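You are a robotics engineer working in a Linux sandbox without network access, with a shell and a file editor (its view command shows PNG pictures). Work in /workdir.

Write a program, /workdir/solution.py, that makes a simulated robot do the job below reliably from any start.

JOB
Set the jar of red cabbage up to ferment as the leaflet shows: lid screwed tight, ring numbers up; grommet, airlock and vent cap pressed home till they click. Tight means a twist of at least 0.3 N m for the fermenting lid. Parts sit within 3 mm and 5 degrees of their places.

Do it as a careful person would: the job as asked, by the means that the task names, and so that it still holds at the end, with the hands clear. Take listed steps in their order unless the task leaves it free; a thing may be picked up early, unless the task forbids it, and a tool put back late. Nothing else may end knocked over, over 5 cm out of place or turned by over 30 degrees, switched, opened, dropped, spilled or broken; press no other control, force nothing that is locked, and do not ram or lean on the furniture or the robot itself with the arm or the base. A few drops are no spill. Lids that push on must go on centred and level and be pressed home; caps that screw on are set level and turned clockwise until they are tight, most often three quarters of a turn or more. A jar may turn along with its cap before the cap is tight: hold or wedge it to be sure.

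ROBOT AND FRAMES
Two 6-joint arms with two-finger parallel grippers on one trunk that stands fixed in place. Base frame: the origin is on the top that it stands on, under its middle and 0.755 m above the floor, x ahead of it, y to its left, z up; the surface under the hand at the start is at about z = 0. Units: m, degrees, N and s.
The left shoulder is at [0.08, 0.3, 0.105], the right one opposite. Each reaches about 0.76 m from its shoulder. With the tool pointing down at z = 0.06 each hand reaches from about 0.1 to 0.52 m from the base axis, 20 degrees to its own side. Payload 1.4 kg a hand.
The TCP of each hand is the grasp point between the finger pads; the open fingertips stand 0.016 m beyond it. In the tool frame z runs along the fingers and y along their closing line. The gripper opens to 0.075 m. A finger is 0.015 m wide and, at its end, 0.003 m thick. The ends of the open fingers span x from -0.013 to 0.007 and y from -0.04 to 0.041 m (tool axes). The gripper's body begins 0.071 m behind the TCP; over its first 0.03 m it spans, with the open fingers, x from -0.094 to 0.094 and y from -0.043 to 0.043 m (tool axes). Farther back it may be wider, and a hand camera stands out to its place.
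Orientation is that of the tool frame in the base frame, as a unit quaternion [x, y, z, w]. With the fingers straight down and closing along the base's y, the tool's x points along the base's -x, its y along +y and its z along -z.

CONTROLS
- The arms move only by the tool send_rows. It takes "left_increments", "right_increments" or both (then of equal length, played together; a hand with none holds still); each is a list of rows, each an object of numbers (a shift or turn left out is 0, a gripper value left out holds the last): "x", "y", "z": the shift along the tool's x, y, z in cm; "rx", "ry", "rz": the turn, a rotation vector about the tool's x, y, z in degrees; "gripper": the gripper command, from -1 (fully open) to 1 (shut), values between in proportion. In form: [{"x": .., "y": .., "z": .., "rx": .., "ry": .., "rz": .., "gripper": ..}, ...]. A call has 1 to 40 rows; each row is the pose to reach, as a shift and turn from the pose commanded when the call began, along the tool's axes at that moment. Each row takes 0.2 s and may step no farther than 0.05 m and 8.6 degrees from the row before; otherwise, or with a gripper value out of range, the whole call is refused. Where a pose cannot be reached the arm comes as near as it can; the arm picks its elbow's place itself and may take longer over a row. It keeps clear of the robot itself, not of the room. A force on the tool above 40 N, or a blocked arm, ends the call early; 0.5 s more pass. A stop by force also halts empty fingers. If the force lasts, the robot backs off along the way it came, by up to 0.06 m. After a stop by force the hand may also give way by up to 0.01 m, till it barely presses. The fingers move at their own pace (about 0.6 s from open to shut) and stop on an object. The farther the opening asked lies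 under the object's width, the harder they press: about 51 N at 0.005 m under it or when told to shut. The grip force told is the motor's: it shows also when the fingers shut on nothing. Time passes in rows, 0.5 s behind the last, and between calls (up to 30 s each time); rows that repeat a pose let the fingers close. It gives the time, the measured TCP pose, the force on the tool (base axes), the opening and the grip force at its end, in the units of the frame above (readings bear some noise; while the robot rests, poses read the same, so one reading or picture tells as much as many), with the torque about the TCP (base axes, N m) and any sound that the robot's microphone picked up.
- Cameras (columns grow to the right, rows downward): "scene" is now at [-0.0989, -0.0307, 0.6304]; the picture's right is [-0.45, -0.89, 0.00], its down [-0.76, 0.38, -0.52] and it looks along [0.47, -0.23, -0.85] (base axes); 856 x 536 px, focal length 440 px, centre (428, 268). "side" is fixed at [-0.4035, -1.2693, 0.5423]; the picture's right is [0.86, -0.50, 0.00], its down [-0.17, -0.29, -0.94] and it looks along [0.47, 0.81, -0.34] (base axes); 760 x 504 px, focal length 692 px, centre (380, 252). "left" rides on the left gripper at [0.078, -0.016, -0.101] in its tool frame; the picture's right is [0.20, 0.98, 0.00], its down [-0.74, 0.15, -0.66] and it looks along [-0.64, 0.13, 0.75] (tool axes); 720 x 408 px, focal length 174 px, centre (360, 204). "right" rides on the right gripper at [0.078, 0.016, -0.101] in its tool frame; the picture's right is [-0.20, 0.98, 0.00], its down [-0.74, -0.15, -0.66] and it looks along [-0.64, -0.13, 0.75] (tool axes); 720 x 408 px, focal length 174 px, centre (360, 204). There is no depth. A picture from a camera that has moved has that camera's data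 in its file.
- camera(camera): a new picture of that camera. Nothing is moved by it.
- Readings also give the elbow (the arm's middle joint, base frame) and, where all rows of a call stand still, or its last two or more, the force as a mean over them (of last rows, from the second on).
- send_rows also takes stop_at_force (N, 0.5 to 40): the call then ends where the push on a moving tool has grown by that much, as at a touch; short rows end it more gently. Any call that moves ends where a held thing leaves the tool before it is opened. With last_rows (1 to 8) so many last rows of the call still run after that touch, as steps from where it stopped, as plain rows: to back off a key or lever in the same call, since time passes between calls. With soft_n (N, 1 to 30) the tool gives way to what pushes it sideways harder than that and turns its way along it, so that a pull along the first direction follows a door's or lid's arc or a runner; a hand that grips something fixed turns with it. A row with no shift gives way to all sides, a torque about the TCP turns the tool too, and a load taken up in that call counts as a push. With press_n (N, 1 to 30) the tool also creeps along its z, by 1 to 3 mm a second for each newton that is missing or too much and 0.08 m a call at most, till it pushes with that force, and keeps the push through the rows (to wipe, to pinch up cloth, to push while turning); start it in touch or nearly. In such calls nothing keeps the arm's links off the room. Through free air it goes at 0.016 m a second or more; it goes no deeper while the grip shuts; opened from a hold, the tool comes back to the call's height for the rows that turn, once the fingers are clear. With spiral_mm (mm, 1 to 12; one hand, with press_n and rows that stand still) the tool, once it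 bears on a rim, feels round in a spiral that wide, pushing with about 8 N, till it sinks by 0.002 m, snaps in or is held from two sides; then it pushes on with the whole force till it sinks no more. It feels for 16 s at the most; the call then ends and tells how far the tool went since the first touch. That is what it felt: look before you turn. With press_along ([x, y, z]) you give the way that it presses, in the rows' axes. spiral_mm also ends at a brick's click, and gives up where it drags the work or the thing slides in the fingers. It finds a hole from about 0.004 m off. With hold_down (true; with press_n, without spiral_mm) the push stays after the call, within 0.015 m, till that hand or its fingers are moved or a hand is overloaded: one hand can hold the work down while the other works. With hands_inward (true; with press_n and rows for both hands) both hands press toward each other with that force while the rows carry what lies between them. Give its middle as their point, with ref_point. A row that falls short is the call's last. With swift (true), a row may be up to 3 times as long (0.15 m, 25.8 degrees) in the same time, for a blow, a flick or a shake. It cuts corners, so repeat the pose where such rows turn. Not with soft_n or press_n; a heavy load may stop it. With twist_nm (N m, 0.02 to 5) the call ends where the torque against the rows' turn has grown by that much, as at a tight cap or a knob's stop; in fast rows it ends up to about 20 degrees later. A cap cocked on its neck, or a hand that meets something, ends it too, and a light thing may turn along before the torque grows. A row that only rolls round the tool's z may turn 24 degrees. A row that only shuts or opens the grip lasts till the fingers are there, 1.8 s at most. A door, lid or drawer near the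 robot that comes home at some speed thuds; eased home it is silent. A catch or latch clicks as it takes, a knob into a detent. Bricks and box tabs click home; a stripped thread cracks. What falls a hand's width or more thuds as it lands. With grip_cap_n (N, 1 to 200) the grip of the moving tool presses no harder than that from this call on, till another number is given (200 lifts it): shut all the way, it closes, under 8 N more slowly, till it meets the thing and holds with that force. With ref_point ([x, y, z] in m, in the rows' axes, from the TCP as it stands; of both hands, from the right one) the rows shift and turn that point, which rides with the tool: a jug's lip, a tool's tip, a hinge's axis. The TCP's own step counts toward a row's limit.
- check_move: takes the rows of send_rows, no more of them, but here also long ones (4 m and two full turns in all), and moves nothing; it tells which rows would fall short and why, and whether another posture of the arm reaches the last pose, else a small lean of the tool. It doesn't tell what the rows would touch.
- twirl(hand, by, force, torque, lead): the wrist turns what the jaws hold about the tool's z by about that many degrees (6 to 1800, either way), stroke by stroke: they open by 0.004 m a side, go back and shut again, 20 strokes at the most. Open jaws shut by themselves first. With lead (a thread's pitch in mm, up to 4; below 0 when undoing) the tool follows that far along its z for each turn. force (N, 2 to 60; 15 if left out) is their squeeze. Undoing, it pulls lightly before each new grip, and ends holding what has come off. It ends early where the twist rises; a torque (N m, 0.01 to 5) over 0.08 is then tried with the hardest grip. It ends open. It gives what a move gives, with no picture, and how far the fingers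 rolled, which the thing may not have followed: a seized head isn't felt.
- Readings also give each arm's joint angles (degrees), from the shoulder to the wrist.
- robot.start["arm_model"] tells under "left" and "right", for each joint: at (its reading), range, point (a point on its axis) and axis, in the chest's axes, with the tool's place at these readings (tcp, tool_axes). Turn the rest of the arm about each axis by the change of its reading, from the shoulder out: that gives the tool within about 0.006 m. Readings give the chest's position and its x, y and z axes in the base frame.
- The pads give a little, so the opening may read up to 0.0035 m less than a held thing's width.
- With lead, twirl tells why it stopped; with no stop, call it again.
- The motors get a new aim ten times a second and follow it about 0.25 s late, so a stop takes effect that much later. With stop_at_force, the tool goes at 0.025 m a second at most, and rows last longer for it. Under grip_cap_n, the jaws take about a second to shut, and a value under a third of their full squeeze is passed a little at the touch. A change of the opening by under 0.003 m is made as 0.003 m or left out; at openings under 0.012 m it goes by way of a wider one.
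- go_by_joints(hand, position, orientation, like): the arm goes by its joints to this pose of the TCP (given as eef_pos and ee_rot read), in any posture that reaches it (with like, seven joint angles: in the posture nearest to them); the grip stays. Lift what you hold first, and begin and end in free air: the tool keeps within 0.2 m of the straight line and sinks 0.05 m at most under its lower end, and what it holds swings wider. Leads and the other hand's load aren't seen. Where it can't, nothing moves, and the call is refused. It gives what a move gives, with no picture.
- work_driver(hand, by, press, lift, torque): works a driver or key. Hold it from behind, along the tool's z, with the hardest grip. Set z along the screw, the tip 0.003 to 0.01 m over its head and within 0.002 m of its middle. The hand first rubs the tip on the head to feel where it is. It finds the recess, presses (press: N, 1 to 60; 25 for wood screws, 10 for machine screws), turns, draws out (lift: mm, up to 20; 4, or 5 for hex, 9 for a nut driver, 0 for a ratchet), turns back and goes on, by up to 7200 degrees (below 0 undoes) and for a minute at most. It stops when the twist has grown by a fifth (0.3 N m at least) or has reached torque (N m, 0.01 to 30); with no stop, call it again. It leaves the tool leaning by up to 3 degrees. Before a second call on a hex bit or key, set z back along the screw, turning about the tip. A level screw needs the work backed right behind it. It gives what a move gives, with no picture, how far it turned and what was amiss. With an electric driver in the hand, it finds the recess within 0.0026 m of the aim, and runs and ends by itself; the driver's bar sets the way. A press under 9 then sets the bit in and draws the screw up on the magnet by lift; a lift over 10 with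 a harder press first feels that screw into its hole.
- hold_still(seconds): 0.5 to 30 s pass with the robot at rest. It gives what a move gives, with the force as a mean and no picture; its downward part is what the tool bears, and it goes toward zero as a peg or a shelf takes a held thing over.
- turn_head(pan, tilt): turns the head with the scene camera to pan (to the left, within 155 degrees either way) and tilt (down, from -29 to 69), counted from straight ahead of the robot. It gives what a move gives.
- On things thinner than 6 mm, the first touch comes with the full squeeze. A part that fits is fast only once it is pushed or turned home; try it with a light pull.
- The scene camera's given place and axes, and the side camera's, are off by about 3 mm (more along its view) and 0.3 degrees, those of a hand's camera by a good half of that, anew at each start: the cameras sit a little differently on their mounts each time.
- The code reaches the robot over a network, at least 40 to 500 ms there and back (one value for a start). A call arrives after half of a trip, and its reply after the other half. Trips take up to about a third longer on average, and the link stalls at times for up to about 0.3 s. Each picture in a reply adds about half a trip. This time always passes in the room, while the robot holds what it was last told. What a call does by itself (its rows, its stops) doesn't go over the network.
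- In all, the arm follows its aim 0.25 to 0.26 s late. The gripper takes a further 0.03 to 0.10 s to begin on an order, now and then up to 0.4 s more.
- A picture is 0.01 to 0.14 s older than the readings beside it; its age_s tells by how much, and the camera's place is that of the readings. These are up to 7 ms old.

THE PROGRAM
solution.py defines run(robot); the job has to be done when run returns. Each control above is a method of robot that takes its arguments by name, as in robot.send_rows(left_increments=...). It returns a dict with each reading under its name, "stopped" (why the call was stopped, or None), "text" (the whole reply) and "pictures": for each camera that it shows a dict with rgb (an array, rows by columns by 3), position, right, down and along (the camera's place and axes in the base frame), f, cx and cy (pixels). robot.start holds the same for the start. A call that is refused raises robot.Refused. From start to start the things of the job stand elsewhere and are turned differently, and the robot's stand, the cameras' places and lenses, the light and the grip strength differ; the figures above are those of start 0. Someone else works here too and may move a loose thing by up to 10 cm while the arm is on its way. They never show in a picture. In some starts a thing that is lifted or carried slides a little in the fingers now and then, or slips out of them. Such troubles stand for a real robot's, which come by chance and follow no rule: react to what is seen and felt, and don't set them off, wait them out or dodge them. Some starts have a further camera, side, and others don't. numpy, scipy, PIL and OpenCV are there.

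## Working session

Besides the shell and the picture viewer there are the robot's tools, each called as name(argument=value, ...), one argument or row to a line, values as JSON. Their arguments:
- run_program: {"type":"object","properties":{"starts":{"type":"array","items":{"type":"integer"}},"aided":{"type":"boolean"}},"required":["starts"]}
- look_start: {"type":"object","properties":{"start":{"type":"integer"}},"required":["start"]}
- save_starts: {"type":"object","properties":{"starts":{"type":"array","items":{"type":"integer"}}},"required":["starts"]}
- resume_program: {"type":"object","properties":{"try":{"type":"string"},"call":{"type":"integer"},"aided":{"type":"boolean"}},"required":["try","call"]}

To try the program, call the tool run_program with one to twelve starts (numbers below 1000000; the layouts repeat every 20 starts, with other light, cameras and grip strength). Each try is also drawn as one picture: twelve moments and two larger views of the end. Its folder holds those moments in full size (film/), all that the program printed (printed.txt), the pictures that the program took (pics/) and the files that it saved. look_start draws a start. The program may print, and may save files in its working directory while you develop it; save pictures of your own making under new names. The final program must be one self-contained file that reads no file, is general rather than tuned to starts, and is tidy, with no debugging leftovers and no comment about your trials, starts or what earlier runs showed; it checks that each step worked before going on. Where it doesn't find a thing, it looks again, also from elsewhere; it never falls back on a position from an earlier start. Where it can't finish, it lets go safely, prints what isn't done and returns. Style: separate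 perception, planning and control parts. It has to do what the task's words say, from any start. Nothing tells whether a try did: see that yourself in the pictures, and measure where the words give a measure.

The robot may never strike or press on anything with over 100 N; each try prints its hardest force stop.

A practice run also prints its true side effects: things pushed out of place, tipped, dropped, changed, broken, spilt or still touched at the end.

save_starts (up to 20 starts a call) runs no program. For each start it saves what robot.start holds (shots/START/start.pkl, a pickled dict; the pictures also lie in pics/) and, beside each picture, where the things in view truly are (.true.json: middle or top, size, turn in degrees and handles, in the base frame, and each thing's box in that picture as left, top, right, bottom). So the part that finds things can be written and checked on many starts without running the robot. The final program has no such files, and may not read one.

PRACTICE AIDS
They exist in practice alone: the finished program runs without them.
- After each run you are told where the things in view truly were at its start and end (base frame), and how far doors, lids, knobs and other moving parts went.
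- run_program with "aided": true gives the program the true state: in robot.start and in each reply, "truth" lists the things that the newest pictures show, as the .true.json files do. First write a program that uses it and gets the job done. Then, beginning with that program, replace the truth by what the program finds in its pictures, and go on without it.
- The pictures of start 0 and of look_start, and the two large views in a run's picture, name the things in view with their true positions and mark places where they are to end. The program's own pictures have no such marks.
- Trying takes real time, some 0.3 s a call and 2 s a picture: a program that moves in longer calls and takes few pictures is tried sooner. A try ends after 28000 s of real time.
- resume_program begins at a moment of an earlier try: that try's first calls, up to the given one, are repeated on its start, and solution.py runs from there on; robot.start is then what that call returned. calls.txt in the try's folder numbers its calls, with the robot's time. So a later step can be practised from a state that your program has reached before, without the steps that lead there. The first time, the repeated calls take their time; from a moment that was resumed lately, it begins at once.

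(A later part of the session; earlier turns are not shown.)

```bash
cd /workdir && sed -n 286,515p src/p7_job.py
```

```text
            del room.loose[self.part]
        elif not found:
            room.spot(self.part, room.views)
        return None

    def aim(self, hand, hold, sighting, tool):
        """The tool's pose for the part as it is now seen: tilted with it, unless that crowds the hand."""
        tilted, pads = tool_for(sighting.seen, hold, tool), [(0, 0, 10 * MM)]
        shifted = pose((apply(tilted, pads) - apply(tool, pads))[0]) @ tool
        costs = hand.body.cost(np.array([[tilted], [shifted]]), self.room.obstacles(hand, self.part), *CRAMPED)
        return shifted if costs[1] + 1 < costs[0] else tilted

    def approach(self, hand, grasp):
        """Brings open fingers round the part. Gives its pose as the hand sees it, or None if it has moved."""
        room = self.room
        room.park(room.rig.other(hand))
        hand.spread(grasp.opening)
        room.move(hand, hand.joints_for(backed(grasp.tool, HOVER)))
        sighting = self.check(hand)
        if sighting is None:
            return None
        better = best_grasp(hand.side, hand.model, grasp.hold, grasp.width, sighting.solid,
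                            room.obstacles(hand, self.part), CRAMPED, self.failed[:-1])
        if not np.isfinite(better.cost):
            return None
        self.failed[-1] = better
        hand.spread(better.opening)
        tool = tool_for(sighting.seen, grasp.hold, better.tool)
        if angle_between(tool[:3, Y], grasp.tool[:3, Y]) > 12 * DEG:
            room.move(hand, hand.joints_for(backed(better.tool, HOVER)))
        top = sighting.solid.corners[:, Z].max() - apply(better.tool, FINGERTIP)[:, Z].min()
        hand.glide(backed(tool, top + 8 * MM), 15 * MM)
        for last in (False, True):
            sighting = self.check(hand)
            if sighting is None:
                hand.glide(backed(tool, HOVER), 15 * MM)
                return None
            tool = self.aim(hand, grasp.hold, sighting, tool)
            if last:
                hand.reach(tool, (0.7, 0.6, 1.0), 0.9 * MM)
            else:
                hand.glide(backed(tool, 1 * MM))
            say("  at grasp", in_tool(hand.tool, tool))  # DEV
        if norm((inverse(tool) @ hand.tool)[:3, 3] * (1, 0.5, 1)) > 4 * MM:
            raise Trouble(f"the fingers do not get round the {self.part.name}")
        return sighting.seen

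    def run(self):
        """Gives the hand that holds the part: lifted, unless it sits on its base already."""
        room = self.room
        for _ in range(7):
            grasp, direct = self.plan()
            hand = room.rig.hands[grasp.side]
            self.failed.append(grasp)
            seen = self.approach(hand, grasp)
            if seen is None:
                self.failed.pop()
                continue
            engaged, hold = room.engaged(self.step, room.loose[self.part].T), inverse(hand.tool) @ seen
            across_axis = np.allclose(pinched(grasp.hold), grasp.hold)
            room.take(hand, self.part, pinched(hold) if across_axis else hold, grasp.width)
            if not (direct and engaged):
                hand.glide(backed(hand.tool, HOVER - 10 * MM), 12 * MM)
            if direct:
                return hand
            room.set_down(hand)
            self.views = []
        raise Trouble(f"the {self.part.name} could not be approached")


class Work:
    """A hand at work on a part on the jar, while the other hand's camera watches from the side."""

    def __init__(self, room, step, hand):
        self.room, self.step, self.hand, self.part = room, step, hand, step.part
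        self.watcher, self.frame, self.like = "scene", np.eye(4), hand.tool

    @property
    def base_pose(self):
        """The pose of what the part goes on, as this hand sees it."""
        return self.frame @ self.room.placed[self.step.base].T

    @property
    def axis(self):
        return self.base_pose[:3, Z]

    @property
    def foot(self):
        """The middle of the part's lower end in the tool frame."""
        return apply(self.hand.hold, [(0, 0, -self.part.shape.height / 2)])[0]

    @property
    def offset(self):
        return self.step.offset(self.base_pose, self.hand.tool @ self.hand.hold)

    def tool_at(self, height):
        return tool_for(self.step.goal(self.base_pose, height), self.hand.hold, self.like)

    def post_watcher(self):
        """Brings the free hand's camera to the side of the work; failing that, the head has to watch."""
        room, step, hand = self.room, self.step, self.hand
        tools = np.array([self.tool_at(h) for h in (step.entry, deepest(step, hand.hold), step.entry + 30 * MM)])
        postures = [q for q in hand.model.joints_for(tools) if hand.arm.margin(q) > 0] + [hand.q]
        radius = min(self.part.shape.radius, step.base.shape.radius)
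        height, around = grid(np.array([-30, 0, 0, 25]) * MM - self.part.shape.height / 2, TURNS[::9])
        points = apply(step.goal(self.base_pose, step.entry), Shape.revolve(np.c_[radius + 0 * height, height], around))
        line = unit(np.cross(UP, (tools[0] @ hand.model.lens())[:3, 3]))
        watcher = room.rig.other(hand)
        posted = room.watch(watcher, points, line, 22 * DEG, hand.model.blocks(postures[0], hand.opening),
                            [block for q in postures for block in clearing(hand.model, q, hand.opening)])
        self.watcher = watcher.side if posted else "scene"
        say("  watcher", self.watcher)  # DEV

    def gauge(self, guess, *less_likely):
        """Measures the part, and the plate if that is its base, against the jar from both cameras."""
        room = self.room
        views, marks = [room.look(self.hand.side), room.look(self.watcher)], room.landmarks()
        aiming = self.step.base is PLATE and not room.engaged(self.step, inverse(self.frame) @ guess.T)
        if aiming:
            marks.append(room.placed[PLATE])
        others = room.solids(self.part, *[mark.part for mark in marks])
        fits = [gauge(start, marks, views, others) for start in (guess, *less_likely)]
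        sighting, *marks = max(fits, key=lambda fit: fit[0].quality + 0.08 * (fit is fits[0]))
        note("measure" if guess.held else "inspect", [sighting, *marks], guess.T if guess.held else None)  # DEV
        self.frame = sighting.seen @ inverse(sighting.T)
        if aiming:
            room.placed[PLATE] = bedded(PLATE, marks[-1].T)
        return sighting

    def locate(self):
        """Measures the part where it has been left."""
        room = self.room
        left = Sighting(self.part, room.loose[self.part].T, LOOSE)
        sighting = self.gauge(bedded(self.part, left.T), left) if self.step.finish == "loose" else self.gauge(left)
        room.loose[self.part] = sighting
        sunk = sunk_float(sighting.views) if self.part is FLOAT else None
        if sunk is not None:
            return Sighting(FLOAT, sunk, FIRM)
        if sighting.quality < (FAINT if self.part is PLATE else PLAUSIBLE):
            del room.loose[self.part]
            raise Trouble(f"the {self.part.name} is not where it was left")
        return sighting

    def poise(self, tool, tolerance):
        """Settles the part's foot where it would be with the tool at a pose; its height matters less."""
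        hand = self.hand
        q = hand.joints_for(tool)
        rates = hand.arm.jacobian(hand.model.chain(q), apply(tool, [self.foot])[0])
        measure = np.r_[np.diag([1, 1, 0.4]) @ rates[:3], 0.015 * rates[3:5]]
        hand.settle(q, measure, tolerance, 4)
        say("  poised", measure @ (q - hand.q) / MM)  # DEV

    def stroke(self, tools, forces):
        """Takes the tool through some poses, bearing with a force at the part's foot in each."""
        hand = self.hand
        shares = np.arange(1, 4 * len(tools) + 1) / 4
        ends = np.r_[[hand.q], hand.joints_for(np.array(tools))]
        path, forces = (np.transpose([np.interp(shares, np.arange(len(ends)), column) for column in table.T])
                        for table in (ends, np.r_[[np.zeros(3)], forces]))
        hand.follow(path, hand.model.torques(path, self.foot, forces))

    def push(self, force):
        """Presses the part along its base's axis."""
        hand = self.hand
        hand.press(hand.joints_for(self.tool_at(self.offset[Z])), self.foot, -force * self.axis)
        say("  pushed %.0f" % force, self.offset / MM, hand.reading("wrist_force"), "open %.1f" % (hand.opening / MM), truly(self.part))  # DEV

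    def click(self):
        """Pushes ever harder till the part has clicked, and all under it that had come loose."""
        for force in np.arange(7, strength(self.hand.model, self.hand.tool, self.foot) + 0.1, 3):
            self.push(force)
            if self.room.rig.clicks >= self.room.clicks_due:
                break
        self.push(4)


class Pressing(Work):
    """Presses home, with the fingertips on its top, a part that sits on its base."""

    def __init__(self, room, step, failed):
        top = along_axis(room.loose[step.part].place * UP, UP)
        plan = plan_pressing(room.rig.sight.models, step, top, room.fixed + room.solids(step.part, step.base), failed)
        if plan is None:
            raise Trouble(f"the {step.part.name} cannot be pressed")
        say("pressing", plan.side, "lean %.0f cost %.1f" % (np.arctan2(-plan.hold[0, 2], -plan.hold[2, 2]) / DEG, plan.cost))  # DEV
        super().__init__(room, step, room.rig.hands[plan.side])
        self.hand.hold, self.like = plan.hold, plan.tool
        failed.append(plan)

    def run(self):
        room, hand, step = self.room, self.hand, self.step
        room.park(room.rig.other(hand))
        hand.spread(step.crown)
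        room.move(hand, hand.joints_for(backed(self.like, 20 * MM)))
        self.post_watcher()
        hand.glide(backed(self.like, 7 * MM))
        sighting = self.locate()
        if not room.engaged(step, sighting.T):
            raise Trouble(f"the {self.part.name} does not sit right to be pressed")
        height = step.offset(self.base_pose, sighting.seen)[Z]
        hand.glide(self.tool_at(height + 3 * MM))
        self.poise(self.tool_at(height + 3 * MM), 0.8 * MM)
        self.stroke([self.tool_at(height), self.tool_at(height - 2 * MM)], np.outer((0, -4), self.axis))
        if step.finish == "click":
            self.click()
        hand.ease()
        hand.glide(backed(hand.tool, 18 * MM))
        hand.grip(40 * MM)


class Fitting(Work):
    """Brings a held part home and lets it go."""

    def __init__(self, room, step, hand):
        super().__init__(room, step, hand)
        self.slant = np.clip(2.5 * MM / abs(step.bore), 3 * DEG, 10 * DEG)

    @property
    def engaged(self):
        return self.step.engaged(self.base_pose, self.hand.tool @ self.hand.hold)

    def measure(self, untouched=False):
        """Finds how the part lies in the hand and where its base is. A part that has gone in untouched
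        can hardly have moved in the hand, and may be hidden."""
        hand = self.hand
        untouched = untouched or (self.step.finish == "drop" and self.engaged)
        cov = in_axes_of(hand.tool) @ (UNTOUCHED if untouched else IN_HAND) @ in_axes_of(hand.tool).T
        held = self.gauge(Sighting(self.part, hand.tool @ (hand.hold if untouched else pinched(hand.hold)), cov, held=True))
        if held.quality > FAINT:
            hand.hold = inverse(hand.tool) @ held.seen
```

```bash
cd /workdir && cat src/p5_plan.py
```

```text
# ======================================================================================
# Planning
# ======================================================================================

TRAVEL_GAP = 22 * MM
SELF_GAP = 8 * MM
ARMS_GAP = 14 * MM
HOVER = 65 * MM
HARDEST_PUSH = 34
PARKED = (-30, 0.22, 0.2, 16)
WIDEST_LEAD = 27 * DEG
MEETING_PLACE = np.array([(-130, -130, 200), (110, 130, 330)]) * MM
ROOMY, CRAMPED = (0.5 * MM, 2.5 * DEG), (-2 * MM, 1.2 * DEG)  # The least gap to things and angle to joint limits.


def skin(block, spacing):
    """Points on the edges of a block and across its faces."""
    a, b = block.corners[np.array([(t[i - 1], t[i]) for t in ConvexHull(block.corners).simplices for i in range(3)]).T]
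    points = np.concatenate([block.corners] + [np.linspace(p, q, int(norm(q - p) / spacing) + 2) for p, q in zip(a, b)])
    first = np.unique(np.round(points / spacing), axis=0, return_index=True)[1]
    return points[np.union1d(first, np.arange(len(block.corners)))]


class Body:
    """An arm with its hand, and what that holds, as points that must keep clear of things."""

    FINGER = np.concatenate([points[(points[:, 2] > -12 * MM) == tip] for points, tip in
                             ((skin(FINGERS[1], 4 * MM), True), (skin(FINGERS[1], 12 * MM), False))])
    HEEL = skin(HEEL, 12 * MM)
    HAND = np.concatenate([skin(block, 24 * MM) for block in HAND_BODY + HAND_CAMERA])
    LINKS = {i: points[points[:, 0] > (0.1 if i == 1 else -1)]
             for i, points in ((i, skin(ARM_LINKS[i], 45 * MM)) for i in (1, 2, 3))}

    def __init__(self, model, opening, held=None):
        self.model = model
        finger, heel = (points + (0, opening / 2, 0) for points in (self.FINGER, self.HEEL))
        exact = np.concatenate([finger, finger * (1, -1, 1), heel] + ([held.corners] if held else []))
        self.points = np.concatenate([exact, self.HAND])
        self.pads = np.repeat([0, 6 * MM, 10 * MM], [len(exact), len(self.HAND), sum(map(len, self.LINKS.values()))])

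    def gaps(self, q, obstacles):
        """For each posture, the gap to each obstacle, to the arm itself and to the table, as far as it is small."""
        frames = self.model.chain(np.atleast_2d(q))
        points = np.concatenate([apply(frames[-1], self.points)] + [apply(frames[i], p) for i, p in self.LINKS.items()], 1)
        lows, highs, far = points.min(1), points.max(1), 40 * MM
        gaps = np.full((len(points), len(obstacles) + 2), far - 10 * MM)
        gaps[:, -1] = np.minimum(gaps[:, -1], (points[..., 2] - self.pads).min(1))
        for i in (0, 1):
            own = ARM_LINKS[i].distance(apply(inverse(frames[i]) @ frames[-1], self.points)).min(1)
            gaps[:, -2] = np.minimum(gaps[:, -2], own - SELF_GAP)
        for k, obstacle in enumerate(obstacles):
            low, high = obstacle.corners.min(0) - far, obstacle.corners.max(0) + far
            close = np.flatnonzero(((lows < high) & (highs > low)).all(1))
            i, j = np.nonzero(((points[close] > low) & (points[close] < high)).all(-1))
            np.minimum.at(gaps[:, k], close[i], obstacle.distance(points[close[i], j]) - self.pads[j])
        return gaps

    def cost(self, poses, obstacles, least_gap=ROOMY[0], least_margin=ROOMY[1]):
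        """How awkward each series of tool poses is, by nearness to joint limits and obstacles."""
        q = self.model.joints_for(poses)
        margin = self.model.arm.margin(q).min(1)
        cost, able = np.full(len(q), np.inf), margin > least_margin
        if able.any():
            gaps = self.gaps(q[able].reshape(-1, 6), obstacles).reshape(able.sum(), q.shape[1], -1).min(1)
            crowding = np.exp(-np.maximum(gaps, least_gap) / (5 * MM)).sum(1)
            cost[able] = np.where(gaps.min(1) > least_gap, 2 * crowding + 2 * np.exp(-margin[able] / (8 * DEG)), np.inf)
        return cost + 0.3 * np.square(np.nan_to_num(q[:, 0, 4:])).sum(1)


def between(arm, a, b, spacing):
    """Postures on the straight way from one to another, evenly and closely enough to check."""
    tools = arm.forward(np.linspace(a, b, 8))
    length = max(norm(np.diff(tools[:, :3, 3], axis=0)).sum(), 0.13 * np.abs(b - a).max())
    return np.linspace(a, b, int(length / spacing) + 2)


def waypoints(start, goal, spread, rng):
    """Postures to try on the way between two: near either with the arm raised, and at random between them."""
    ends = np.repeat([start, goal], 40, 0)
    raised = ends - rng.uniform(0, 1, (80, 1)) * (0, 2 * spread, 0, 0, 0, 0) + rng.normal(size=(80, 6)) * spread / 3
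    share = np.clip(rng.uniform(-0.3, 1.3, (240, 1)), 0, 1)
    anywhere = start + share * (goal - start) + rng.normal(size=(240, 6)) * spread * np.array([1, 1, 1, 1, 0.5, 0.5])
    return rng.permutation(np.r_[raised, anywhere])


def route(body, start, goal, obstacles, rng):
    """Postures between which the arm can go straight from start to goal, or None."""
    arm = body.model.arm
    nodes = np.array([start, goal])
    at_ends, ends = body.gaps(nodes, obstacles) - 2 * MM, arm.forward(nodes)[:, :3, 3]

    def clear(i, j, gap):
        """Near an end that has less than the gap, it is enough that the room grows."""
        postures = between(arm, nodes[i], nodes[j], 12 * MM)
        gone = norm(arm.forward(postures)[:, None, :3, 3] - ends)
        need = np.minimum((at_ends + gone[..., None] * (gap - 0.6 * TRAVEL_GAP) / (35 * MM)).min(1), gap)
        return all((body.gaps(postures[some], obstacles) >= need[some]).all() for some in (slice(1, None, 4), slice(None)))

    if clear(0, 1, TRAVEL_GAP):
        return nodes
    for spread, gap in ((15, 1), (30, 1), (20, 0.8), (45, 0.8), (12, 0.6), (30, 0.6)):
        tried, gap = waypoints(start, goal, spread * DEG, rng), gap * TRAVEL_GAP
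        tried = tried[arm.margin(tried) > 4 * DEG]
        nodes = np.concatenate([nodes[:2], tried[body.gaps(tried, obstacles).min(1) > gap + 5 * MM][:70]])
        lengths = norm((nodes[:, None] - nodes) * (1, 1, 1, 0.7, 0.5, 0.3)) + 0.1
        checked = set()
        for _ in range(250):
            before = dijkstra(lengths, indices=0, return_predecessors=True)[1]
            if before[1] < 0:
                break
            way = [1]
            while way[0]:
                way.insert(0, before[way[0]])
            for i, j in zip(way, way[1:]):
                if (i, j) not in checked and not clear(i, j, gap):
                    lengths[i, j] = lengths[j, i] = np.inf
                    break
                checked.add((i, j))
            else:
                return nodes[way]
    return None


def eased(count):
    """Shares of a way, one a row, that gather and lose speed gently."""
    rows = np.arange(1, count + 1)
    speeds = np.minimum(np.minimum(rows, rows[::-1]), 3)
    return np.cumsum(speeds) / speeds.sum()


def paced(arm, a, b, stride):
    """Postures, one a row, on the straight way from one to another."""
    shares = np.linspace(0, 1, 25)
    tools = arm.forward(a + shares[:, None] * (b - a))
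    steps = inverse(tools[:-1]) @ tools[1:]
    gone = np.r_[0, np.cumsum(np.maximum(norm(steps[:, :3, 3]), 0.3 * norm(spin_vector(steps[:, :3, :3]))) + 1e-9)]
    return a + np.interp(eased(int(gone[-1] / stride) + 3) * gone[-1], gone, shares)[:, None] * (b - a)


def subdivided(arm, postures):
    """The postures after the first, with more put in wherever a step is too long for one row."""
    tools = arm.forward(postures)
    steps = inverse(tools[:-1]) @ tools[1:]
    counts = np.maximum(norm(steps[:, :3, 3]) / (45 * MM), norm(spin_vector(steps[:, :3, :3])) / (8 * DEG)).astype(int)
    return np.concatenate([np.linspace(a, b, count + 2)[1:] for a, b, count in zip(postures, postures[1:], counts)])


def straight(A, B, stride):
    """Poses, one a row, on the straight line from one to another."""
    step = difference(B, A)
    length = max(norm(step[:3]), 0.2 * norm(step[3:]))
    return np.array([nudged(A, share * step) for share in eased(int(length / stride) + 3)])


def standing(model, side, heading, reach, height, lean, roll=0, swing=0):
    """A posture by the tool's heading inward from its shoulder, its reach, height and lean (degrees)."""
    inward = DEG if side == "right" else -DEG
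    place = model.arm.foot * (1, 1, 0) + (reach * np.cos(heading * inward), reach * np.sin(heading * inward), height)
    return model.arm.joints_for(pose(place) @ turn(Z, (heading + swing) * inward) @ turn(Y, np.pi - lean * DEG)
                                @ turn(Z, roll * inward))


def clearing(model, q, opening=FULL_OPENING):
    """The room that the other arm has to leave to an arm in a posture."""
    return [block.grown(ARMS_GAP) for block in model.blocks(q, opening)]


def opposite(side):
    return SIDES[1 - SIDES.index(side)]


def parked(models, side):
    """The room that the other arm has to leave to a parked one."""
    return clearing(models[side], standing(models[side], side, *PARKED))


def hold_at(part, lean, height, depth):
    """A part's pose in the tool frame when its axis crosses the pads at a lean, a height over its foot
    and a depth beyond the TCP."""
    down = np.array([np.sin(lean), 0, np.cos(lean)])
    return pose((2 * MM, 0, depth) + down * (height - part.shape.height / 2)) @ turn(Y, np.pi + lean)


def hold_of(part, lean, tips):
    """The same, by the height of the fingertips over its foot."""
    depth = 10 * MM if abs(lean) < 45 * DEG else np.clip(19.5 * MM - part.shape.radius, 7 * MM, 10 * MM)
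    return hold_at(part, lean, tips + ((FINGERTIP - (2 * MM, 0, depth)) @ (np.sin(lean), 0, np.cos(lean))).max(), depth)


def pinched(hold):
    """The nearest hold with the part's axis midway between the pads, where they force it to be."""
    axis = unit(hold[:3, Z] * (1, 0, 1))
    return pose(hold[:3, 3] * (1, 0, 1)) @ turn(Y, np.arctan2(axis[X], axis[Z]))


def working_holds(step):
    """Holds with which a part can be put in its place, each with its width between the fingers and a cost."""
    return [(hold_of(step.part, lean, tips), step.width, 0.15 * i + 0.6 * j)
            for i, lean in enumerate(step.leans) for j, tips in enumerate(step.tips)]


def carrying_holds(part):
    """Holds that may serve to carry a part, likewise: across its axis, by its ends, by its wall or by its
    disc. A part that is put in from above is best held so that it can be stood upright."""
    leans, section, holds = np.arange(-180, 180, 12) * DEG, part.shape.section, []
    for number, (width, low, high) in enumerate(part.waists):
        heights = np.linspace(low + 1.5 * MM, high - 1.5 * MM, 5 if high - low > 20 * MM else 3)
        for lean, height, depth in itertools.product(leans, heights, (7 * MM, 11.5 * MM)):
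            off_middle = abs(2 * height - low - high) / (high - low)
            holds.append((hold_at(part, lean, height, depth), width, 0.6 * number + 0.5 * off_middle + (depth > 10 * MM)))
    if part in (GROMMET, FLOAT):
        holds += [(pose((2 * MM, 0, depth * MM)) @ turn(X, angle * DEG), part.shape.height, depth / 5 - 1)
                  for angle in (-90, 90) for depth in (8, 12)]
    if part in (RING, LID):
        (inner, outer), depth = (section[:2, 0], 10 * MM) if part is RING else (section[2:4, 0], 5 * MM)
        holds += [(pose((0, sign * (inner + outer) / 2, 0)) @ hold_at(part, lean, height, depth), outer - inner, 0.5)
                  for lean in leans for sign in (-1, 1) for height in [part.shape.height * (np.cos(lean) > 0)]
                  if np.cos(lean) < -0.7 or (np.cos(lean) > 0.7 and part is RING)]
    if part is PLATE:
        foot, face = section[1:3, 1]
        holds += [(pose((2 * MM, 0, part.shape.radius + 3 * MM)) @ turn(X, angle * DEG) @ pose(-UP * (foot + face) / 2),
                   face - foot, 0.0) for angle in (-90, 90)]
    return [(hold, width, cost + 1.2 * (part not in ROLLERS and hold[Z, Z] > -0.55)) for hold, width, cost in holds]


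def tool_for(part_pose, hold, like):
    """The tool pose that gives a held part a pose, turned about the part's axis to be most like another."""
    rest = inverse(part_pose) @ like @ hold
    return part_pose @ turn(Z, np.arctan2(rest[1, 0] - rest[0, 1], rest[0, 0] + rest[1, 1])) @ inverse(hold)


def backed(tool, distance):
    """Tool pose(s) lifted as straight up as can be without a shift along the fingers' closing line."""
    closing = tool[..., :3, Y]
    return pose(tool[..., :3, 3] + distance * unit(UP - closing * closing[..., 2:]), tool[..., :3, :3])


def way_out(body, tool, distance, obstacles):
    """The tool pose, upward or straight back, to which a hand best draws away from what is near, or None."""
    up = backed(tool, 1.0)[:3, 3] - tool[:3, 3]
    share, tilt = grid(np.linspace(0, 1, 5), np.array([0, 7, -7, 14, -14, 21]) * DEG)
    ways, gone = unit(up + share[:, None] * (-tool[:3, Z] - up)), np.linspace(0.25, 1, 4)
    tools = pose(tool[:3, 3] + ways[:, None] * gone[:, None] * distance, tool[:3, :3]) @ turn(Y, np.outer(tilt, gone))
    cost = body.cost(tools, obstacles, -8 * MM, 0.6 * DEG) + 3 * np.abs(tilt)
    return tools[cost.argmin(), -1] if np.isfinite(cost.min()) else None


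class Grasp:
    """Fingers round a resting part: of which hand, how the part lies between them, how wide it is
    there, the tool's pose and the opening."""

    def __init__(self, side, hold, width, tool=None, opening=None, cost=np.inf):
        self.side, self.hold, self.width, self.tool, self.opening, self.cost = side, hold, width, tool, opening, cost

    def resembles(self, other):
        """Whether it is much like another grasp, for each tool pose of that."""
        alike = self.side == other.side and norm(difference(self.hold, other.hold) / np.repeat([4 * MM, 15 * DEG], 3)) < 1
        return alike & (angle_between(self.tool[:3, Y], other.tool[..., :3, Y]) < 30 * DEG)

    def blame(self, failed):
        """What it costs to be like grasps that have failed: something after one of them, too much after two."""
        count = sum(other.resembles(self) * 1 for other in failed)
        return np.where(count < 2, 2.0 * count, np.inf)


def cheapest(grasps):
    return sorted((grasp for grasp in grasps if np.isfinite(grasp.cost)), key=lambda grasp: grasp.cost)


def fouls(tool, opening, solid):
    """Whether open fingers would run into a part, however thin, on their way down to a pose."""
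    points = apply(inverse(backed(tool, np.arange(0, HOVER, 4 * MM)[:, None])) @ solid.T, solid.shape.surface)
    points[..., Y] = np.abs(points[..., Y]) - opening / 2
    return FINGERS[1].distance(points).min() < CRAMPED[0]


def best_grasp(side, model, hold, width, solid, obstacles, limits, failed=()):
    """The least awkward turn about a part's axis from which to take it with a given hold."""
    tools = solid.T @ turn(Z, TURNS) @ inverse(hold)
    tips = apply(tools, np.r_[FINGERTIP + (0, width / 2, 0), FINGERTIP - (0, width / 2, 0)])
    steep = tools[:, Z, Z] < (0.2 if solid.T[Z, 3] > JAR_RIM else -0.5)
    tools = tools[steep & (np.abs(tools[:, Z, Y]) < 0.8) & ((tips[..., Z] - ground(tips)).min(1) > limits[0])]
    best = Grasp(side, hold, width)
    for spare, surcharge in ((18 * MM, 0), (9 * MM, 0.7)) if len(tools) else ():
        opening = min(FULL_OPENING, width + spare)
        ways = np.stack([backed(tools, distance) for distance in (0, 20 * MM, HOVER)], 1)
        cost = Body(model, opening).cost(ways, obstacles + [solid], *limits) + surcharge + 4 * np.square(tools[:, Z, Y])
        cost += Grasp(side, hold, width, tools).blame(failed)
        for i in np.argsort(cost)[:4]:
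            if cost[i] < best.cost and not fouls(tools[i], opening, solid):
                best = Grasp(side, hold, width, tools[i], opening, cost[i])
    return best


def deepest(step, hold):
    """How far down the fingers take a part."""
    tips = apply(inverse(hold), FINGERTIP)[:, Z].min() + step.part.shape.height / 2
    return step.entry - (tips - 3 * MM) if step.finish == "drop" else step.seat


def clockwise_runs(able):
    """For each of the turns, how many of the next ones clockwise are possible."""
    runs = np.zeros(len(able))
    for _ in range(len(able)):
        runs = np.where(able, np.roll(runs, 1) + 1, 0)
    return runs


def strength(model, tools, point):
    """How hard a point of the tool can push down from each pose: the joints have to be aimed ahead for that."""
    q = model.joints_for(tools)
    lead = model.torques(q, point, -UP) / STIFFNESS
    spare = np.where(lead > 0, model.arm.high - q, q - model.arm.low) - 2 * DEG
    return np.clip(np.nan_to_num((np.minimum(spare, WIDEST_LEAD) / (np.abs(lead) + 1e-9)).min(-1)), 0, HARDEST_PUSH)


def best_placing(model, step, hold, base_pose, obstacles):
    """The tool pose with which a held part is best brought home, and what that costs."""
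    heights = (deepest(step, hold), step.entry + 14 * MM)
    tools = np.stack([step.goal(base_pose, h) @ turn(Z, TURNS) @ inverse(hold) for h in heights], 1)
    cost = Body(model, step.width + 8 * MM).cost(tools, obstacles, -0.5 * MM)
    if step.finish == "screw":
        runs = np.minimum(clockwise_runs(np.isfinite(cost)) * TURNS[1], 200 * DEG)
        cost = np.where(runs > 60 * DEG, 0.3 * cost + 200 * DEG - runs, np.inf)
    if step.part is AIRLOCK:
        cost += np.maximum(0, 26 - strength(model, tools[:, 0], hold[:3, 3])) / 5
    return tools[cost.argmin(), 0], cost.min()


def slanted(tool, foot, axis, low, angle, shift):
    """A tool pose tilted about a point of the tool frame, so that one side dips along an axis,
    and shifted toward that side."""
    middle = apply(tool, [foot])[0]
    return pose(middle + shift * low, spin(angle * np.cross(axis, low))) @ pose(-middle) @ tool


def plan_pressing(models, step, part_pose, obstacles, failed):
    """How both fingertips of a hand best bear on a part's top, or None."""
    options = []
    for side, lean in itertools.product(SIDES, np.array([10, 18, 26, 34, 42, 50, 58, -15, -30, -45]) * DEG):
        down = np.array([np.sin(lean), 0, np.cos(lean)])
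        touch = FINGERTIP[(FINGERTIP @ down).argmax()]
        hold = pose(touch + down * step.part.shape.height / 2) @ turn(Y, np.pi + lean)
        tools = part_pose @ turn(Z, TURNS) @ inverse(hold)
        cost = Body(models[side], step.crown).cost(np.stack([tools, backed(tools, 20 * MM)], 1), obstacles)
        cost += abs(lean) + (HARDEST_PUSH - strength(models[side], tools, touch)) / 4
        cost += np.minimum(Grasp(side, hold, step.crown, tools).blame(failed), 4)
        options.append(Grasp(side, hold, step.crown, tools[cost.argmin()], step.crown, cost.min()))
    return next(iter(cheapest(options)), None)


def resting_places(part, obstacles):
    """Poses in which a part can rest on the roomiest spots of the board: as it is to end, or on its side."""
    obstacles = [obstacle for obstacle in obstacles if obstacle is not BOARD]
    spots = np.transpose(grid(np.arange(-70, 71, 10), np.arange(-260, 261, 10), [BOARD_TOP / MM + 10])) * MM
    gaps = np.min([obstacle.distance(spots) for obstacle in obstacles], 0)
    gaps = np.minimum(np.minimum(gaps, 0.6 * (norm(spots[:, :2]) - 50 * MM)), 60 * MM) - 0.05 * norm(spots)
    tilts = [tilt for tilt in (0, 90 * DEG) if tilt in part.rests]
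    axes = [Shape.revolve((np.sin(tilt), np.cos(tilt)), heading) for tilt in tilts for heading in TURNS[::6 if tilt else 72]]
    poses = []
    for _ in range(6):
        spot = spots[gaps.argmax()]
        gaps[norm(spots - spot) < 60 * MM] = -np.inf
        for axis in axes:
            T = along_axis(spot, axis)
            T = pose(UP * (BOARD_TOP - apply(T, part.shape.surface)[:, Z].min())) @ T
            if min(obstacle.distance(apply(T, part.shape.corners)).min() for obstacle in obstacles) > 12 * MM:
                poses.append(T)
    return poses


class Planner:
    """Finds how a step's part gets to its place: straight, by way of a better spot, or by way of the other
    hand. It shuns grasps like those that have failed."""

    DETOUR = 30

    def __init__(self, models, step, base_pose, obstacles, failed=()):
        self.models, self.step, self.base_pose, self.obstacles, self.failed = models, step, base_pose, obstacles, failed
        self.in_the_way = {side: obstacles + parked(models, opposite(side)) for side in SIDES}
        self.holds, self.placing_costs, self.onward_costs = working_holds(step), {}, {}

    def places(self):
        return resting_places(self.step.part, self.obstacles)

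    def grasp(self, side, hold, width, T, limits, failed=()):
        solid = Solid(self.step.part.shape, T)
        return best_grasp(side, self.models[side], hold, width, solid, self.in_the_way[side], limits, failed)

    def grasps(self, holds, T, limits):
        """The ways to take the part from a pose with some holds, best first."""
        found = []
        for side, (hold, width, surcharge) in itertools.product(SIDES, holds):
            found.append(self.grasp(side, hold, width, T, limits, self.failed))
            found[-1].cost += surcharge
        return cheapest(found)

    def placing_cost(self, side, hold):
        key = side, hold.tobytes()
        if key not in self.placing_costs:
            self.placing_costs[key] = best_placing(self.models[side], self.step, hold, self.base_pose, self.obstacles)[1]
        return self.placing_costs[key]

    def transfer(self, T, limits=ROOMY):
        """The best grasp after which the part can be put in its place, or None."""
        grasps = self.grasps(self.holds, T, limits)
        for grasp in grasps:
            grasp.cost += self.placing_cost(grasp.side, grasp.hold)
        return next(iter(cheapest(grasps)), None)

    def onward_cost(self, T):
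        """What it costs to bring the part to its place from a spot."""
        if T.tobytes() not in self.onward_costs:
            onward = self.transfer(T)
            self.onward_costs[T.tobytes()] = onward.cost if onward else self.DETOUR + 10 * angle_between(T[:3, Z], UP)
        return self.onward_costs[T.tobytes()]

    def setting_down(self, held, limits=CRAMPED):
        """How the part is best set down from the grasp that holds it, or None."""
        ways = [(self.grasp(held.side, held.hold, held.width, T, limits), T) for T in self.places]
        ways = sorted(((way, T) for way, T in ways if np.isfinite(way.cost)),
                      key=lambda pair: pair[0].cost + 2 * angle_between(pair[1][:3, Z], UP))
        for number, (way, T) in enumerate(ways):
            way.cost += self.onward_cost(T)
            if number >= 4 and min(way.cost for way, _ in ways[:number + 1]) < self.DETOUR or number == 15:
                ways = ways[:number + 1]
                break
        return next(iter(cheapest(way for way, _ in ways)), None)

    def meeting(self, held, limits=CRAMPED):
        """How the other hand best takes the part in mid-air from the grasp that holds it, or None."""
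        giver, side, shape = self.models[held.side], opposite(held.side), self.step.part.shape
        rng, count = np.random.default_rng(0), 4000
        poses = pose(rng.uniform(*MEETING_PLACE, (count, 3)), Rotation.from_quat(rng.normal(size=(count, 4))).as_matrix())
        shoulder = apply(giver.base, [self.models[side].arm.foot])[0]
        facing = dot(poses[:, :3, Z], unit(shoulder + 0.35 * UP - poses[:, :3, 3]))
        poses = poses[facing > 0.5]
        tools = poses @ inverse(held.hold)
        costs = Body(giver, held.width, Solid(shape, held.hold)).cost(tools[:, None], self.obstacles, TRAVEL_GAP, 8 * DEG)
        holds = sorted(self.holds, key=lambda hold: hold[2] + self.placing_cost(side, hold[0]))[:3]
        options = []
        for i in np.argsort(costs - 3 * facing[facing > 0.5])[:min(12, np.isfinite(costs).sum())]:
            obstacles = self.obstacles + clearing(giver, giver.joints_for(tools[i]), held.width + 12 * MM)
            for hold, width, surcharge in holds:
                options.append(best_grasp(side, self.models[side], hold, width, Solid(shape, poses[i]), obstacles, limits))
                options[-1].cost += costs[i] + surcharge + self.placing_cost(side, hold)
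        return next(iter(cheapest(options)), None)

    def detour(self, T, limits, onward):
        """The best grasp with which the part can be carried on in a given way, or None."""
        holds, options = carrying_holds(self.step.part), []
        for low, high in ((0, 0.55), (0.55, 1.2), (1.2, np.inf)):
            tried = []
            for grasp in self.grasps([hold for hold in holds if low <= hold[2] < high], T, limits):
                if len(tried) < 8 and not any(grasp.resembles(other) for other in tried):
                    tried.append(grasp)
                    way = onward(grasp, limits)
                    grasp.cost += way.cost if way else np.inf
                    if way and way.cost < self.DETOUR:
                        return grasp
            options += tried
        return next(iter(cheapest(options)), None)

    def plan(self, T):
        """The grasp to begin with and where the part goes with it: "home", "down" or "over"; or None."""
        for limits, way in ((ROOMY, "home"), (ROOMY, "down"), (CRAMPED, "home"), (CRAMPED, "down"),
                            (ROOMY, "over"), (CRAMPED, "over")):
            onward = self.setting_down if way == "down" else self.meeting
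            grasp = self.transfer(T, limits) if way == "home" else self.detour(T, limits, onward)
            if grasp:
                return grasp, way
        return None


def vantages(model, lens, points, line, elevation, hiding, obstacles, rng):
    """Postures, best first, from which a hand's camera sees some points well: from about an elevation
    and, if a level line is given, along that. The lens is any view of that camera."""
    body, middle = Body(model, FULL_OPENING), points.mean(0)

    def framing(q):
        cameras = model.tool(q) @ model.lens()
        at, ahead = lens.project(points, cameras), apply(inverse(cameras), [middle])[:, 0]
        framed = ((at > 25) & (at < lens.size - 25)).all((1, 2)) & (ahead[:, Z] > 0.05)
        rays = unit(cameras[:, :3, 3] - middle)
        worth = np.exp(-np.square((np.arcsin(rays[:, Z]) - elevation) / (22 * DEG))) / np.maximum(norm(ahead), 0.12)
        return worth * framed * (model.arm.margin(q) > 6 * DEG) * (1 if line is None else np.square(rays @ line))

    def best_of(q, count):
        q = q[np.isfinite(q).all(1)]
        worth = framing(q)
        tried = np.argsort(-worth * rng.uniform(size=len(q)))[:min(count, np.count_nonzero(worth))]
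        free = tried[body.gaps(q[tried], obstacles).min(1) > TRAVEL_GAP] if len(tried) else tried
        free = free[np.argsort(-worth[free])[:40]]
        for i in free:
            eye, blocks = (model.tool(q[i]) @ model.lens())[:3, 3], hiding + model.blocks(q[i], FULL_OPENING, False)
            worth[i] *= np.mean(~np.any([block.hides(eye, points) for block in blocks], 0)) ** 2
        return q[free[np.argsort(-worth[free])]]

    count = 10000
    around, up, distance = (rng.uniform(*span, count) for span in
                            ((-np.pi, np.pi), (elevation - 14 * DEG, elevation + 20 * DEG), (0.11, 0.3)))
    eyes = middle + distance[:, None] * Shape.revolve(np.c_[np.cos(up), np.sin(up)], around)
    q = rng.uniform(-1, 1, (count, 6)) * (0, 0, 0, 45, 60, 100) * DEG + (0, 0, 0, 55 * DEG, 0, 0)
    q[:, 0] = np.arctan2(*(apply(inverse(model.base), [middle])[0] - model.arm.foot)[1::-1])
    rough = best_of(model.joints_for(pose(eyes, (model.tool(q) @ model.lens())[:, :3, :3]) @ inverse(model.lens())), 700)
    near = np.repeat(rough[:6], 150, 0)
    return np.concatenate([best_of(near + rng.normal(size=near.shape) * 5 * DEG, 400)[:3], rough])
```

```bash
cd /workdir && cat src/p6_control.py src/p1_z_parts.py
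```

```text
# ======================================================================================
# Control
# ======================================================================================

FRICTION = np.array([0.25, 0.45, 0.55, 0.37, 0.42, 0.25]) * DEG
SCATTER = np.array([0.13, 0.16, 0.25, 0.16, 0.11, 0.13]) * DEG
ROWS_PER_CALL = 40


class Trouble(Exception):
    """A step did not go as planned."""


class Interrupted(Trouble):
    """The robot ended a move early."""


class Hand:
    """Moves one arm. Its joints are soft and stick, so each is aimed ahead of where it is to go by
    a lead that is learnt on the way, and forces are made by aiming the joints farther still."""

    def __init__(self, rig, side, arm):
        self.rig, self.side, self.arm = rig, side, arm
        self.aim, self.lost = self.q, True
        self.bias, self.way, self.load = np.zeros((3, 6))
        self.part = self.hold = self.width = self.taken_at = None

    def reading(self, name):
        return self.rig.readings[f"{self.side}_{name}"]

    @property
    def q(self):
        return self.arm.joints_for(pose(self.reading("eef_pos"), Rotation.from_quat(self.reading("ee_rot")).as_matrix()))

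    @property
    def opening(self):
        return self.reading("grip_width")

    @property
    def model(self):
        return self.rig.sight.models[self.side]

    @property
    def tool(self):
        return self.model.tool(self.q)

    @property
    def body(self):
        return Body(self.model, self.opening, self.part and Solid(self.part.shape, self.hold))

    def twist(self, point):
        """The torque about the vertical through a point, anticlockwise, that acts on the hand."""
        return (self.reading("moment") + np.cross(self.tool[:3, 3] - point, self.reading("wrist_force")))[2]

    def jump(self, q):
        """Goes to a posture by the robot's own planner, which makes the aim exactly known."""
        T = self.arm.forward(q)
        self.rig.call("go_by_joints", hand=self.side, position=T[:3, 3].tolist(),
                      orientation=Rotation.from_matrix(T[:3, :3]).as_quat().tolist())
        self.way = np.sign(q - self.aim) * (np.abs(q - self.aim) > 3 * FRICTION)
        self.aim, self.lost = q, False

    def send(self, aims, gripper=None, **options):
        """Plays joint aims as rows."""
        aims = subdivided(self.arm, np.r_[[self.aim], np.clip(aims, self.arm.low + 0.2 * DEG, self.arm.high - 0.2 * DEG)])
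        for first in range(0, len(aims), ROWS_PER_CALL):
            part = aims[first:first + ROWS_PER_CALL]
            steps = inverse(self.arm.forward(self.aim)) @ self.arm.forward(part)
            values = np.c_[steps[:, :3, 3] * 100, spin_vector(steps[:, :3, :3]) / DEG]
            rows = [dict(zip(("x", "y", "z", "rx", "ry", "rz"), row)) for row in values.tolist()]
            if gripper is not None:
                rows = [dict(row, gripper=gripper) for row in rows]
            reply = self.rig.call("send_rows", **{f"{self.side}_increments": rows}, **options)
            self.aim = part[-1]
            why = reply["stopped"] or next((key for key in reply if "approached as far" in key), None)
            if why:
                self.aim, self.way, self.load, self.lost = self.q + self.bias, np.zeros(6), np.zeros(6), True
                raise Interrupted(why)

    def follow(self, path, loads=0.0, since=None, rest=1):
        """Passes through the postures of a path, one a row, with extra joint torques if given."""
        loads = np.broadcast_to(loads, path.shape)
        bearing = self.model.torques(path, np.zeros(3), UP * (self.part.weight if self.part else 0))
        aims = []
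        for step, q, load in zip(np.diff(path, axis=0, prepend=[self.q if since is None else since]), path, loads + bearing):
            self.way = np.clip(self.way + step / (0.02 * DEG), -1, 1)
            aims.append(q + self.bias + FRICTION * self.way + load / STIFFNESS)
        self.load = loads[-1]
        self.send(np.array(aims + aims[-1:] * rest))

    def travel(self, nodes, stride=30 * MM):
        """Goes through free air from posture to posture and learns the joints' leads from where they end."""
        self.follow(np.concatenate([paced(self.arm, a, b, stride) for a, b in zip(nodes, nodes[1:])]))
        self.bias += 0.35 * np.clip(nodes[-1] - self.q, -DEG, DEG) * (np.abs(self.way) > 0.99)

    def joints_for(self, T):
        q = self.model.joints_for(T)
        if np.min(self.arm.margin(q)) < 0.5 * DEG:
            raise Trouble("a pose is out of the arm's reach")
        return q

    def glide(self, T, stride=10 * MM):
        """Takes the tool to a pose along a straight line."""
        self.follow(self.joints_for(straight(self.tool, T, stride)))

    def settle(self, q, measure, tolerance, tries=6):
        """Corrects the posture till its error, as the rows of the measure weigh it, is within the
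        tolerance. Every move scatters, so only the joints that help most are moved."""
        for _ in range(tries):
            now = self.q
            error = measure @ (q - now)
            if norm(error) < tolerance:
                return True
            options = []
            for chosen in np.transpose(grid(*[(False, True)] * 6))[1:]:
                step = np.zeros(6)
                rates, damping = measure[:, chosen], (0.012 ** 2) * np.eye(chosen.sum())
                step[chosen] = np.linalg.solve(rates.T @ rates + damping, rates.T @ error)
                cost = error @ (error - measure @ step) + ((measure * SCATTER * chosen) ** 2).sum()
                options.append((cost if self.arm.margin(now + step) > DEG else np.inf, step))
            step = min(options, key=lambda option: option[0])[1]
            self.shift(step)
            miss = np.clip(now + step - self.q, -DEG, DEG) * (step != 0)
            self.bias += 0.65 * miss - 0.4 * np.clip(miss, -1.5 * SCATTER, 1.5 * SCATTER)
        return norm(measure @ (q - self.q)) < tolerance

    def shift(self, step, rows=1):
        """Turns some joints a little and leaves the others at ease where they stick."""
        self.way = np.sign(step)
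        self.follow(self.q + np.linspace(0, step, rows + int(np.abs(step).sum() / (3 * DEG)) + 1)[1:], rest=0)

    def reach(self, T, weights, tolerance):
        """Settles the tool at a pose; the weights are for its errors along its own axes."""
        q = self.joints_for(T)
        rates = self.arm.jacobian(self.model.chain(q), T[:3, 3])
        return self.settle(q, np.r_[(T[:3, :3] * weights).T @ rates[:3], 0.02 * rates[3:]], tolerance, 4)

    def press(self, q, point, force):
        """Pushes from a posture with a force at a point of the tool frame; the force changes gradually."""
        load = self.model.torques(q, point, force)
        change = difference(*self.arm.forward(np.array([q + load / STIFFNESS, self.aim])))
        rows = int(max(norm(change[:3]) / (12 * MM), norm(change[3:]) / (3 * DEG))) + 2
        shares = np.arange(1, rows + 1)[:, None] / rows
        before = self.aim - self.bias - FRICTION * self.way - self.load / STIFFNESS
        self.way = np.zeros(6)
        self.follow(before + shares * (q - before), self.load + shares * (load - self.load), before)

    def ease(self):
        """Takes all force off, where the arm stands."""
        q = self.q + self.bias
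        self.way, self.load = np.zeros((2, 6))
        self.send(paced(self.arm, self.aim, q, 20 * MM))

    def grip(self, opening, force=200):
        """Moves the fingers to an opening; they stop on what is between them with at most that force."""
        command = float(np.clip(1 - 2 * opening / FULL_OPENING, -1, 1))
        self.send(np.array([self.aim] * 3), command, grip_cap_n=force)

    def spread(self, opening):
        """Sets empty fingers to an opening, unless they have it."""
        if abs(self.opening - opening) > 1.5 * MM:
            self.grip(opening)


class Rig:
    """The robot: its latest readings, its two hands, its cameras, and how many fits it has heard
    click home and not pop out again."""

    def __init__(self, robot):
        self.robot, self.readings, self.clicks = robot, robot.start, 0
        chest = np.round(robot.start["chest position"], 3)
        arms = {side: Arm(robot.start["arm_model"][side], chest) for side in SIDES}
        self.sight = Sight(arms, robot.start["pictures"])
        self.hands = {side: Hand(self, side, arms[side]) for side in SIDES}

    def other(self, hand):
        return next(other for other in self.hands.values() if other is not hand)

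    def call(self, control, **arguments):
        try:
            reply = getattr(self.robot, control)(**arguments)
        except self.robot.Refused as refusal:
            raise Trouble(f"{control} was refused: {refusal}")
        if "clock" in reply:
            self.readings = reply
        heard = str(reply.get("heard"))
        self.clicks += heard.count("snap") + heard.count("click") - heard.count("pop")
        return reply

    def picture(self, camera):
        return self.call("camera", camera=camera)["pictures"][camera]

    def look(self, camera, things=(), picture=None):
        return self.sight.view(camera, picture or self.picture(camera),
                               {side: hand.q for side, hand in self.hands.items()},
                               {side: hand.opening for side, hand in self.hands.items()}, things)


class Colour:
    """A range of colours: middle and spread of log(red/green), log(blue/green) and log(brightness),
    and how the first two drift with the third."""

    def __init__(self, middle, spread, drift):
        self.middle = np.float32(middle)
        self.whiten = np.float32(np.array([(1, 0, 0), (0, 1, 0), (-drift[0], -drift[1], 1)]) / spread)

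    @staticmethod
    def of(rgb):
        red, green, blue = np.moveaxis(np.maximum(rgb, 0) + 6, -1, 0)
        return np.log(np.stack([red / green, blue / green, (red + green + blue) / 360], -1))

    def misfit(self, colours):
        return np.square((colours - self.middle) @ self.whiten) @ np.ones(3, np.float32)


GROUNDS = (Colour((-0.09, -0.16, -0.3), (0.022, 0.03, 0.35), (-0.06, 0.11)),
           Colour((0.43, -0.35, -0.95), (0.1, 0.11, 0.4), (-0.2, 0.12)))


class Part:
    """What is known of a part beforehand. `rests` are the tilts of its axis (degrees) at which it can
    lie still, each with a handicap for being unusual. `waists` are the stretches by which it can be
    carried (width, from and to; in mm). Its weight is in newtons."""

    def __init__(self, name, section, colour, rests, waists, weight=0.1):
        self.name, self.shape, self.colour, self.weight = name, Shape(section), colour, weight
        self.rests = {tilt * DEG: handicap for tilt, handicap in rests.items()}
        self.waists = np.array(waists) * MM


PLATE = Part("press plate", [(0, 0), (35.1, 0), (35.1, 2.6), (6.2, 2.6), (6.2, 42), (0, 42)],
             Colour((-0.41, -0.72, -0.5), (0.065, 0.11, 0.4), (0.08, 0.34)),
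             {0: 0, 126: 0.05}, [(12.4, 22, 40)])
WEIGHT = Part("stoneware weight", [(7.1, 0), (33, 0), (33, 12.5), (12.9, 12.5), (12.9, 31), (7.1, 31)],
              Colour((0.115, -0.325, -0.15), (0.03, 0.036, 0.35), (-0.06, 0.14)),
              {0: 0, 90: 0.08, 137: 0.05, 180: 0.08}, [(25.8, 17, 29), (66, 2, 11)], 1.1)
LID = Part("fermenting lid", [(7.2, 16), (41.5, 16), (41.5, 0), (44.9, 0), (44.9, 19), (21.5, 19), (21.5, 37.7),
                              (15.8, 37.7), (15.8, 49), (7.2, 49)],
           Colour((0.04, -0.12, 0.05), (0.027, 0.032, 0.33), (-0.06, 0.11)),
           {0: 0, 141: 0.05, 180: 0.08}, [(45, 23, 37), (31.6, 39, 48)], 0.35)
RING = Part("day counter ring", [(16.55, 0), (25.9, 0), (25.9, 10), (16.55, 10)],
            Colour((-0.39, 0.35, -0.6), (0.13, 0.11, 0.55), (0.21, -0.12)), {0: 0, 90: 0.12}, [(51.8, 0, 10)])
GROMMET = Part("grommet", [(4.6, 0), (6.2, 0), (6.2, 9.5), (11.6, 9.5), (11.6, 17), (4.6, 17)],
               Colour((0.05, -0.085, -1.6), (0.05, 0.055, 0.38), (-0.04, 0.04)),
               {0: 0, 60: 0.06, 90: 0.03, 180: 0.06}, [(23.2, 9.5, 17), (12.4, 0, 7)])
AIRLOCK = Part("airlock", [(0, 0), (2.3, 0), (3.9, 2.7), (3.9, 14.8), (8.2, 14.8), (8.2, 19.4), (15, 26.2), (15, 77),
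                           (14, 77), (14, 30), (0, 30)],
               Colour((-0.04, -0.05, 0.3), (0.03, 0.027, 0.24), (-0.03, 0.06)),
               {90: 0, 180: 0.08}, [(30, 28, 74), (7.8, 2, 9)])
FLOAT = Part("airlock float", [(0, 26.5), (7.4, 26.5), (7.4, 0), (9.8, 0), (9.8, 28), (0, 28)],
             Colour((0.245, -1.25, -0.35), (0.055, 0.25, 0.45), (-0.04, 0.16)), {0: 0, 90: 0.03}, [(19.8, 3, 25)])
CAP = Part("vent cap", [(0, 8), (16.5, 8), (16.5, 0), (19.1, 0), (19.1, 11), (0, 11)],
           Colour((1.0, -0.2, -0.65), (0.22, 0.07, 0.5), (-0.11, 0.14)), {0: 0, 90: 0.12}, [(38.2, 0, 11)])
PARTS = (PLATE, RING, CAP, FLOAT, WEIGHT, LID, AIRLOCK, GROMMET)
ROLLERS = (GROMMET, AIRLOCK, FLOAT)
JAR = Part("jar", [(38.1, 0), (39.6, 0), (39.6, 2.2), (38.1, 2.2)],
           Colour((0.02, -0.09, 0.15), (0.07, 0.05, 0.3), (0, 0.05)), {}, [])
JAR_WALL = Solid(Shape([(37.5, 0), (54, 0), (54, 30), (41, 38), (40, 52), (37.5, 52)]), pose((0, 0, 111 * MM)))


class Step:
    """How a part is held and where it goes. Lengths are given in mm.

    `width` is the part's where it is gripped, with the fingertips one of the heights `tips` over its
    foot, and `crown` the opening at which both fingertips bear on its top. `entry` and `seat` are the
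    heights of its foot over the foot of its base where the two begin to overlap and where it is home.
    `bore` is the radius on which they fit, below zero if the part goes into its base and not over
    it, and `play` the gap between them.
    """

    def __init__(self, part, base, finish, width, tips, crown, leans, squeeze, entry, seat, bore, play):
        self.part, self.base, self.finish = part, base, finish
        self.tips, self.leans, self.squeeze = np.array(tips) * MM, np.array(leans) * DEG, squeeze
        self.width, self.crown, self.entry, self.seat = np.array([width, crown, entry, seat]) * MM
        self.bore, self.play = bore * MM, play * MM

    def goal(self, base_pose, height):
        """The part's pose with its foot at a height over the foot of its base."""
        return base_pose @ pose((0, 0, height + (self.part.shape.height - self.base.shape.height) / 2))

    def offset(self, base_pose, part_pose):
        """Where the part's foot is, in the axes of its base and from the foot of that."""
        foot = apply(inverse(base_pose) @ part_pose, [(0, 0, -self.part.shape.height / 2)])[0]
        return foot + (0, 0, self.base.shape.height / 2)

    def engaged(self, base_pose, part_pose):
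        """Whether the part has gone into its base, or over it."""
        offset = self.offset(base_pose, part_pose)
        depth = self.entry - offset[Z]
        return (3 * MM < depth < self.entry - self.seat + 8 * MM and norm(offset[:2]) < self.play + 4 * MM + 0.2 * depth
                and angle_between(base_pose[:3, Z], part_pose[:3, Z]) < 20 * DEG)


STEEP, MIDDLING, SLOPING = (15, 8, 22, 0, 30), (18, 12, 25, 6, 32), (30, 24, 36, 18, 44)
SIDEWAYS = (75, 65, 85, 55, 95, 110, -75, -65, -85, -55, -95, -110)
LEAFLET = (
    #    part    base     finish   width tips          crown leans             squeeze entry seat  bore   play
    Step(PLATE,   JAR,     "loose", 12.4, [24],         0,  STEEP,               30, 2.2, -42.5, -35.1, 2.4),
    Step(WEIGHT,  PLATE,   "loose", 25.8, [16],         17, STEEP,               50, 42,  3.2,   7.1,   0.9),
    Step(LID,     JAR,     "screw", 45.0, [22],         20, STEEP,               50, 2.2, -13.6, 41.5,  1.2),
    Step(RING,    LID,     "set",   51.8, [2],          39, MIDDLING,            25, 49,  37.7,  16.5,  0.8),
    Step(GROMMET, LID,     "click", 23.2, [10.5],       13, MIDDLING + SIDEWAYS, 5,  49,  41,    -6.2,  1.0),
    Step(AIRLOCK, GROMMET, "click", 30.0, [42, 54, 32], 26, SIDEWAYS,            50, 17,  2.2,   -3.9,  2.0),
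    Step(FLOAT,   AIRLOCK, "drop",  19.8, [16],         0,  SLOPING + SIDEWAYS,  15, 77,  33.5,  -9.9,  3.1),
    Step(CAP,     AIRLOCK, "click", 38.2, [2],          13, SLOPING,             25, 77,  69,    16.5,  1.2),
)
STEP_OF = {step.part: step for step in LEAFLET}


def home(part):
    """The pose at which a part is to end."""
    if part is JAR:
        return pose((0, 0, JAR_RIM))
    return STEP_OF[part].goal(home(STEP_OF[part].base), STEP_OF[part].seat)
```

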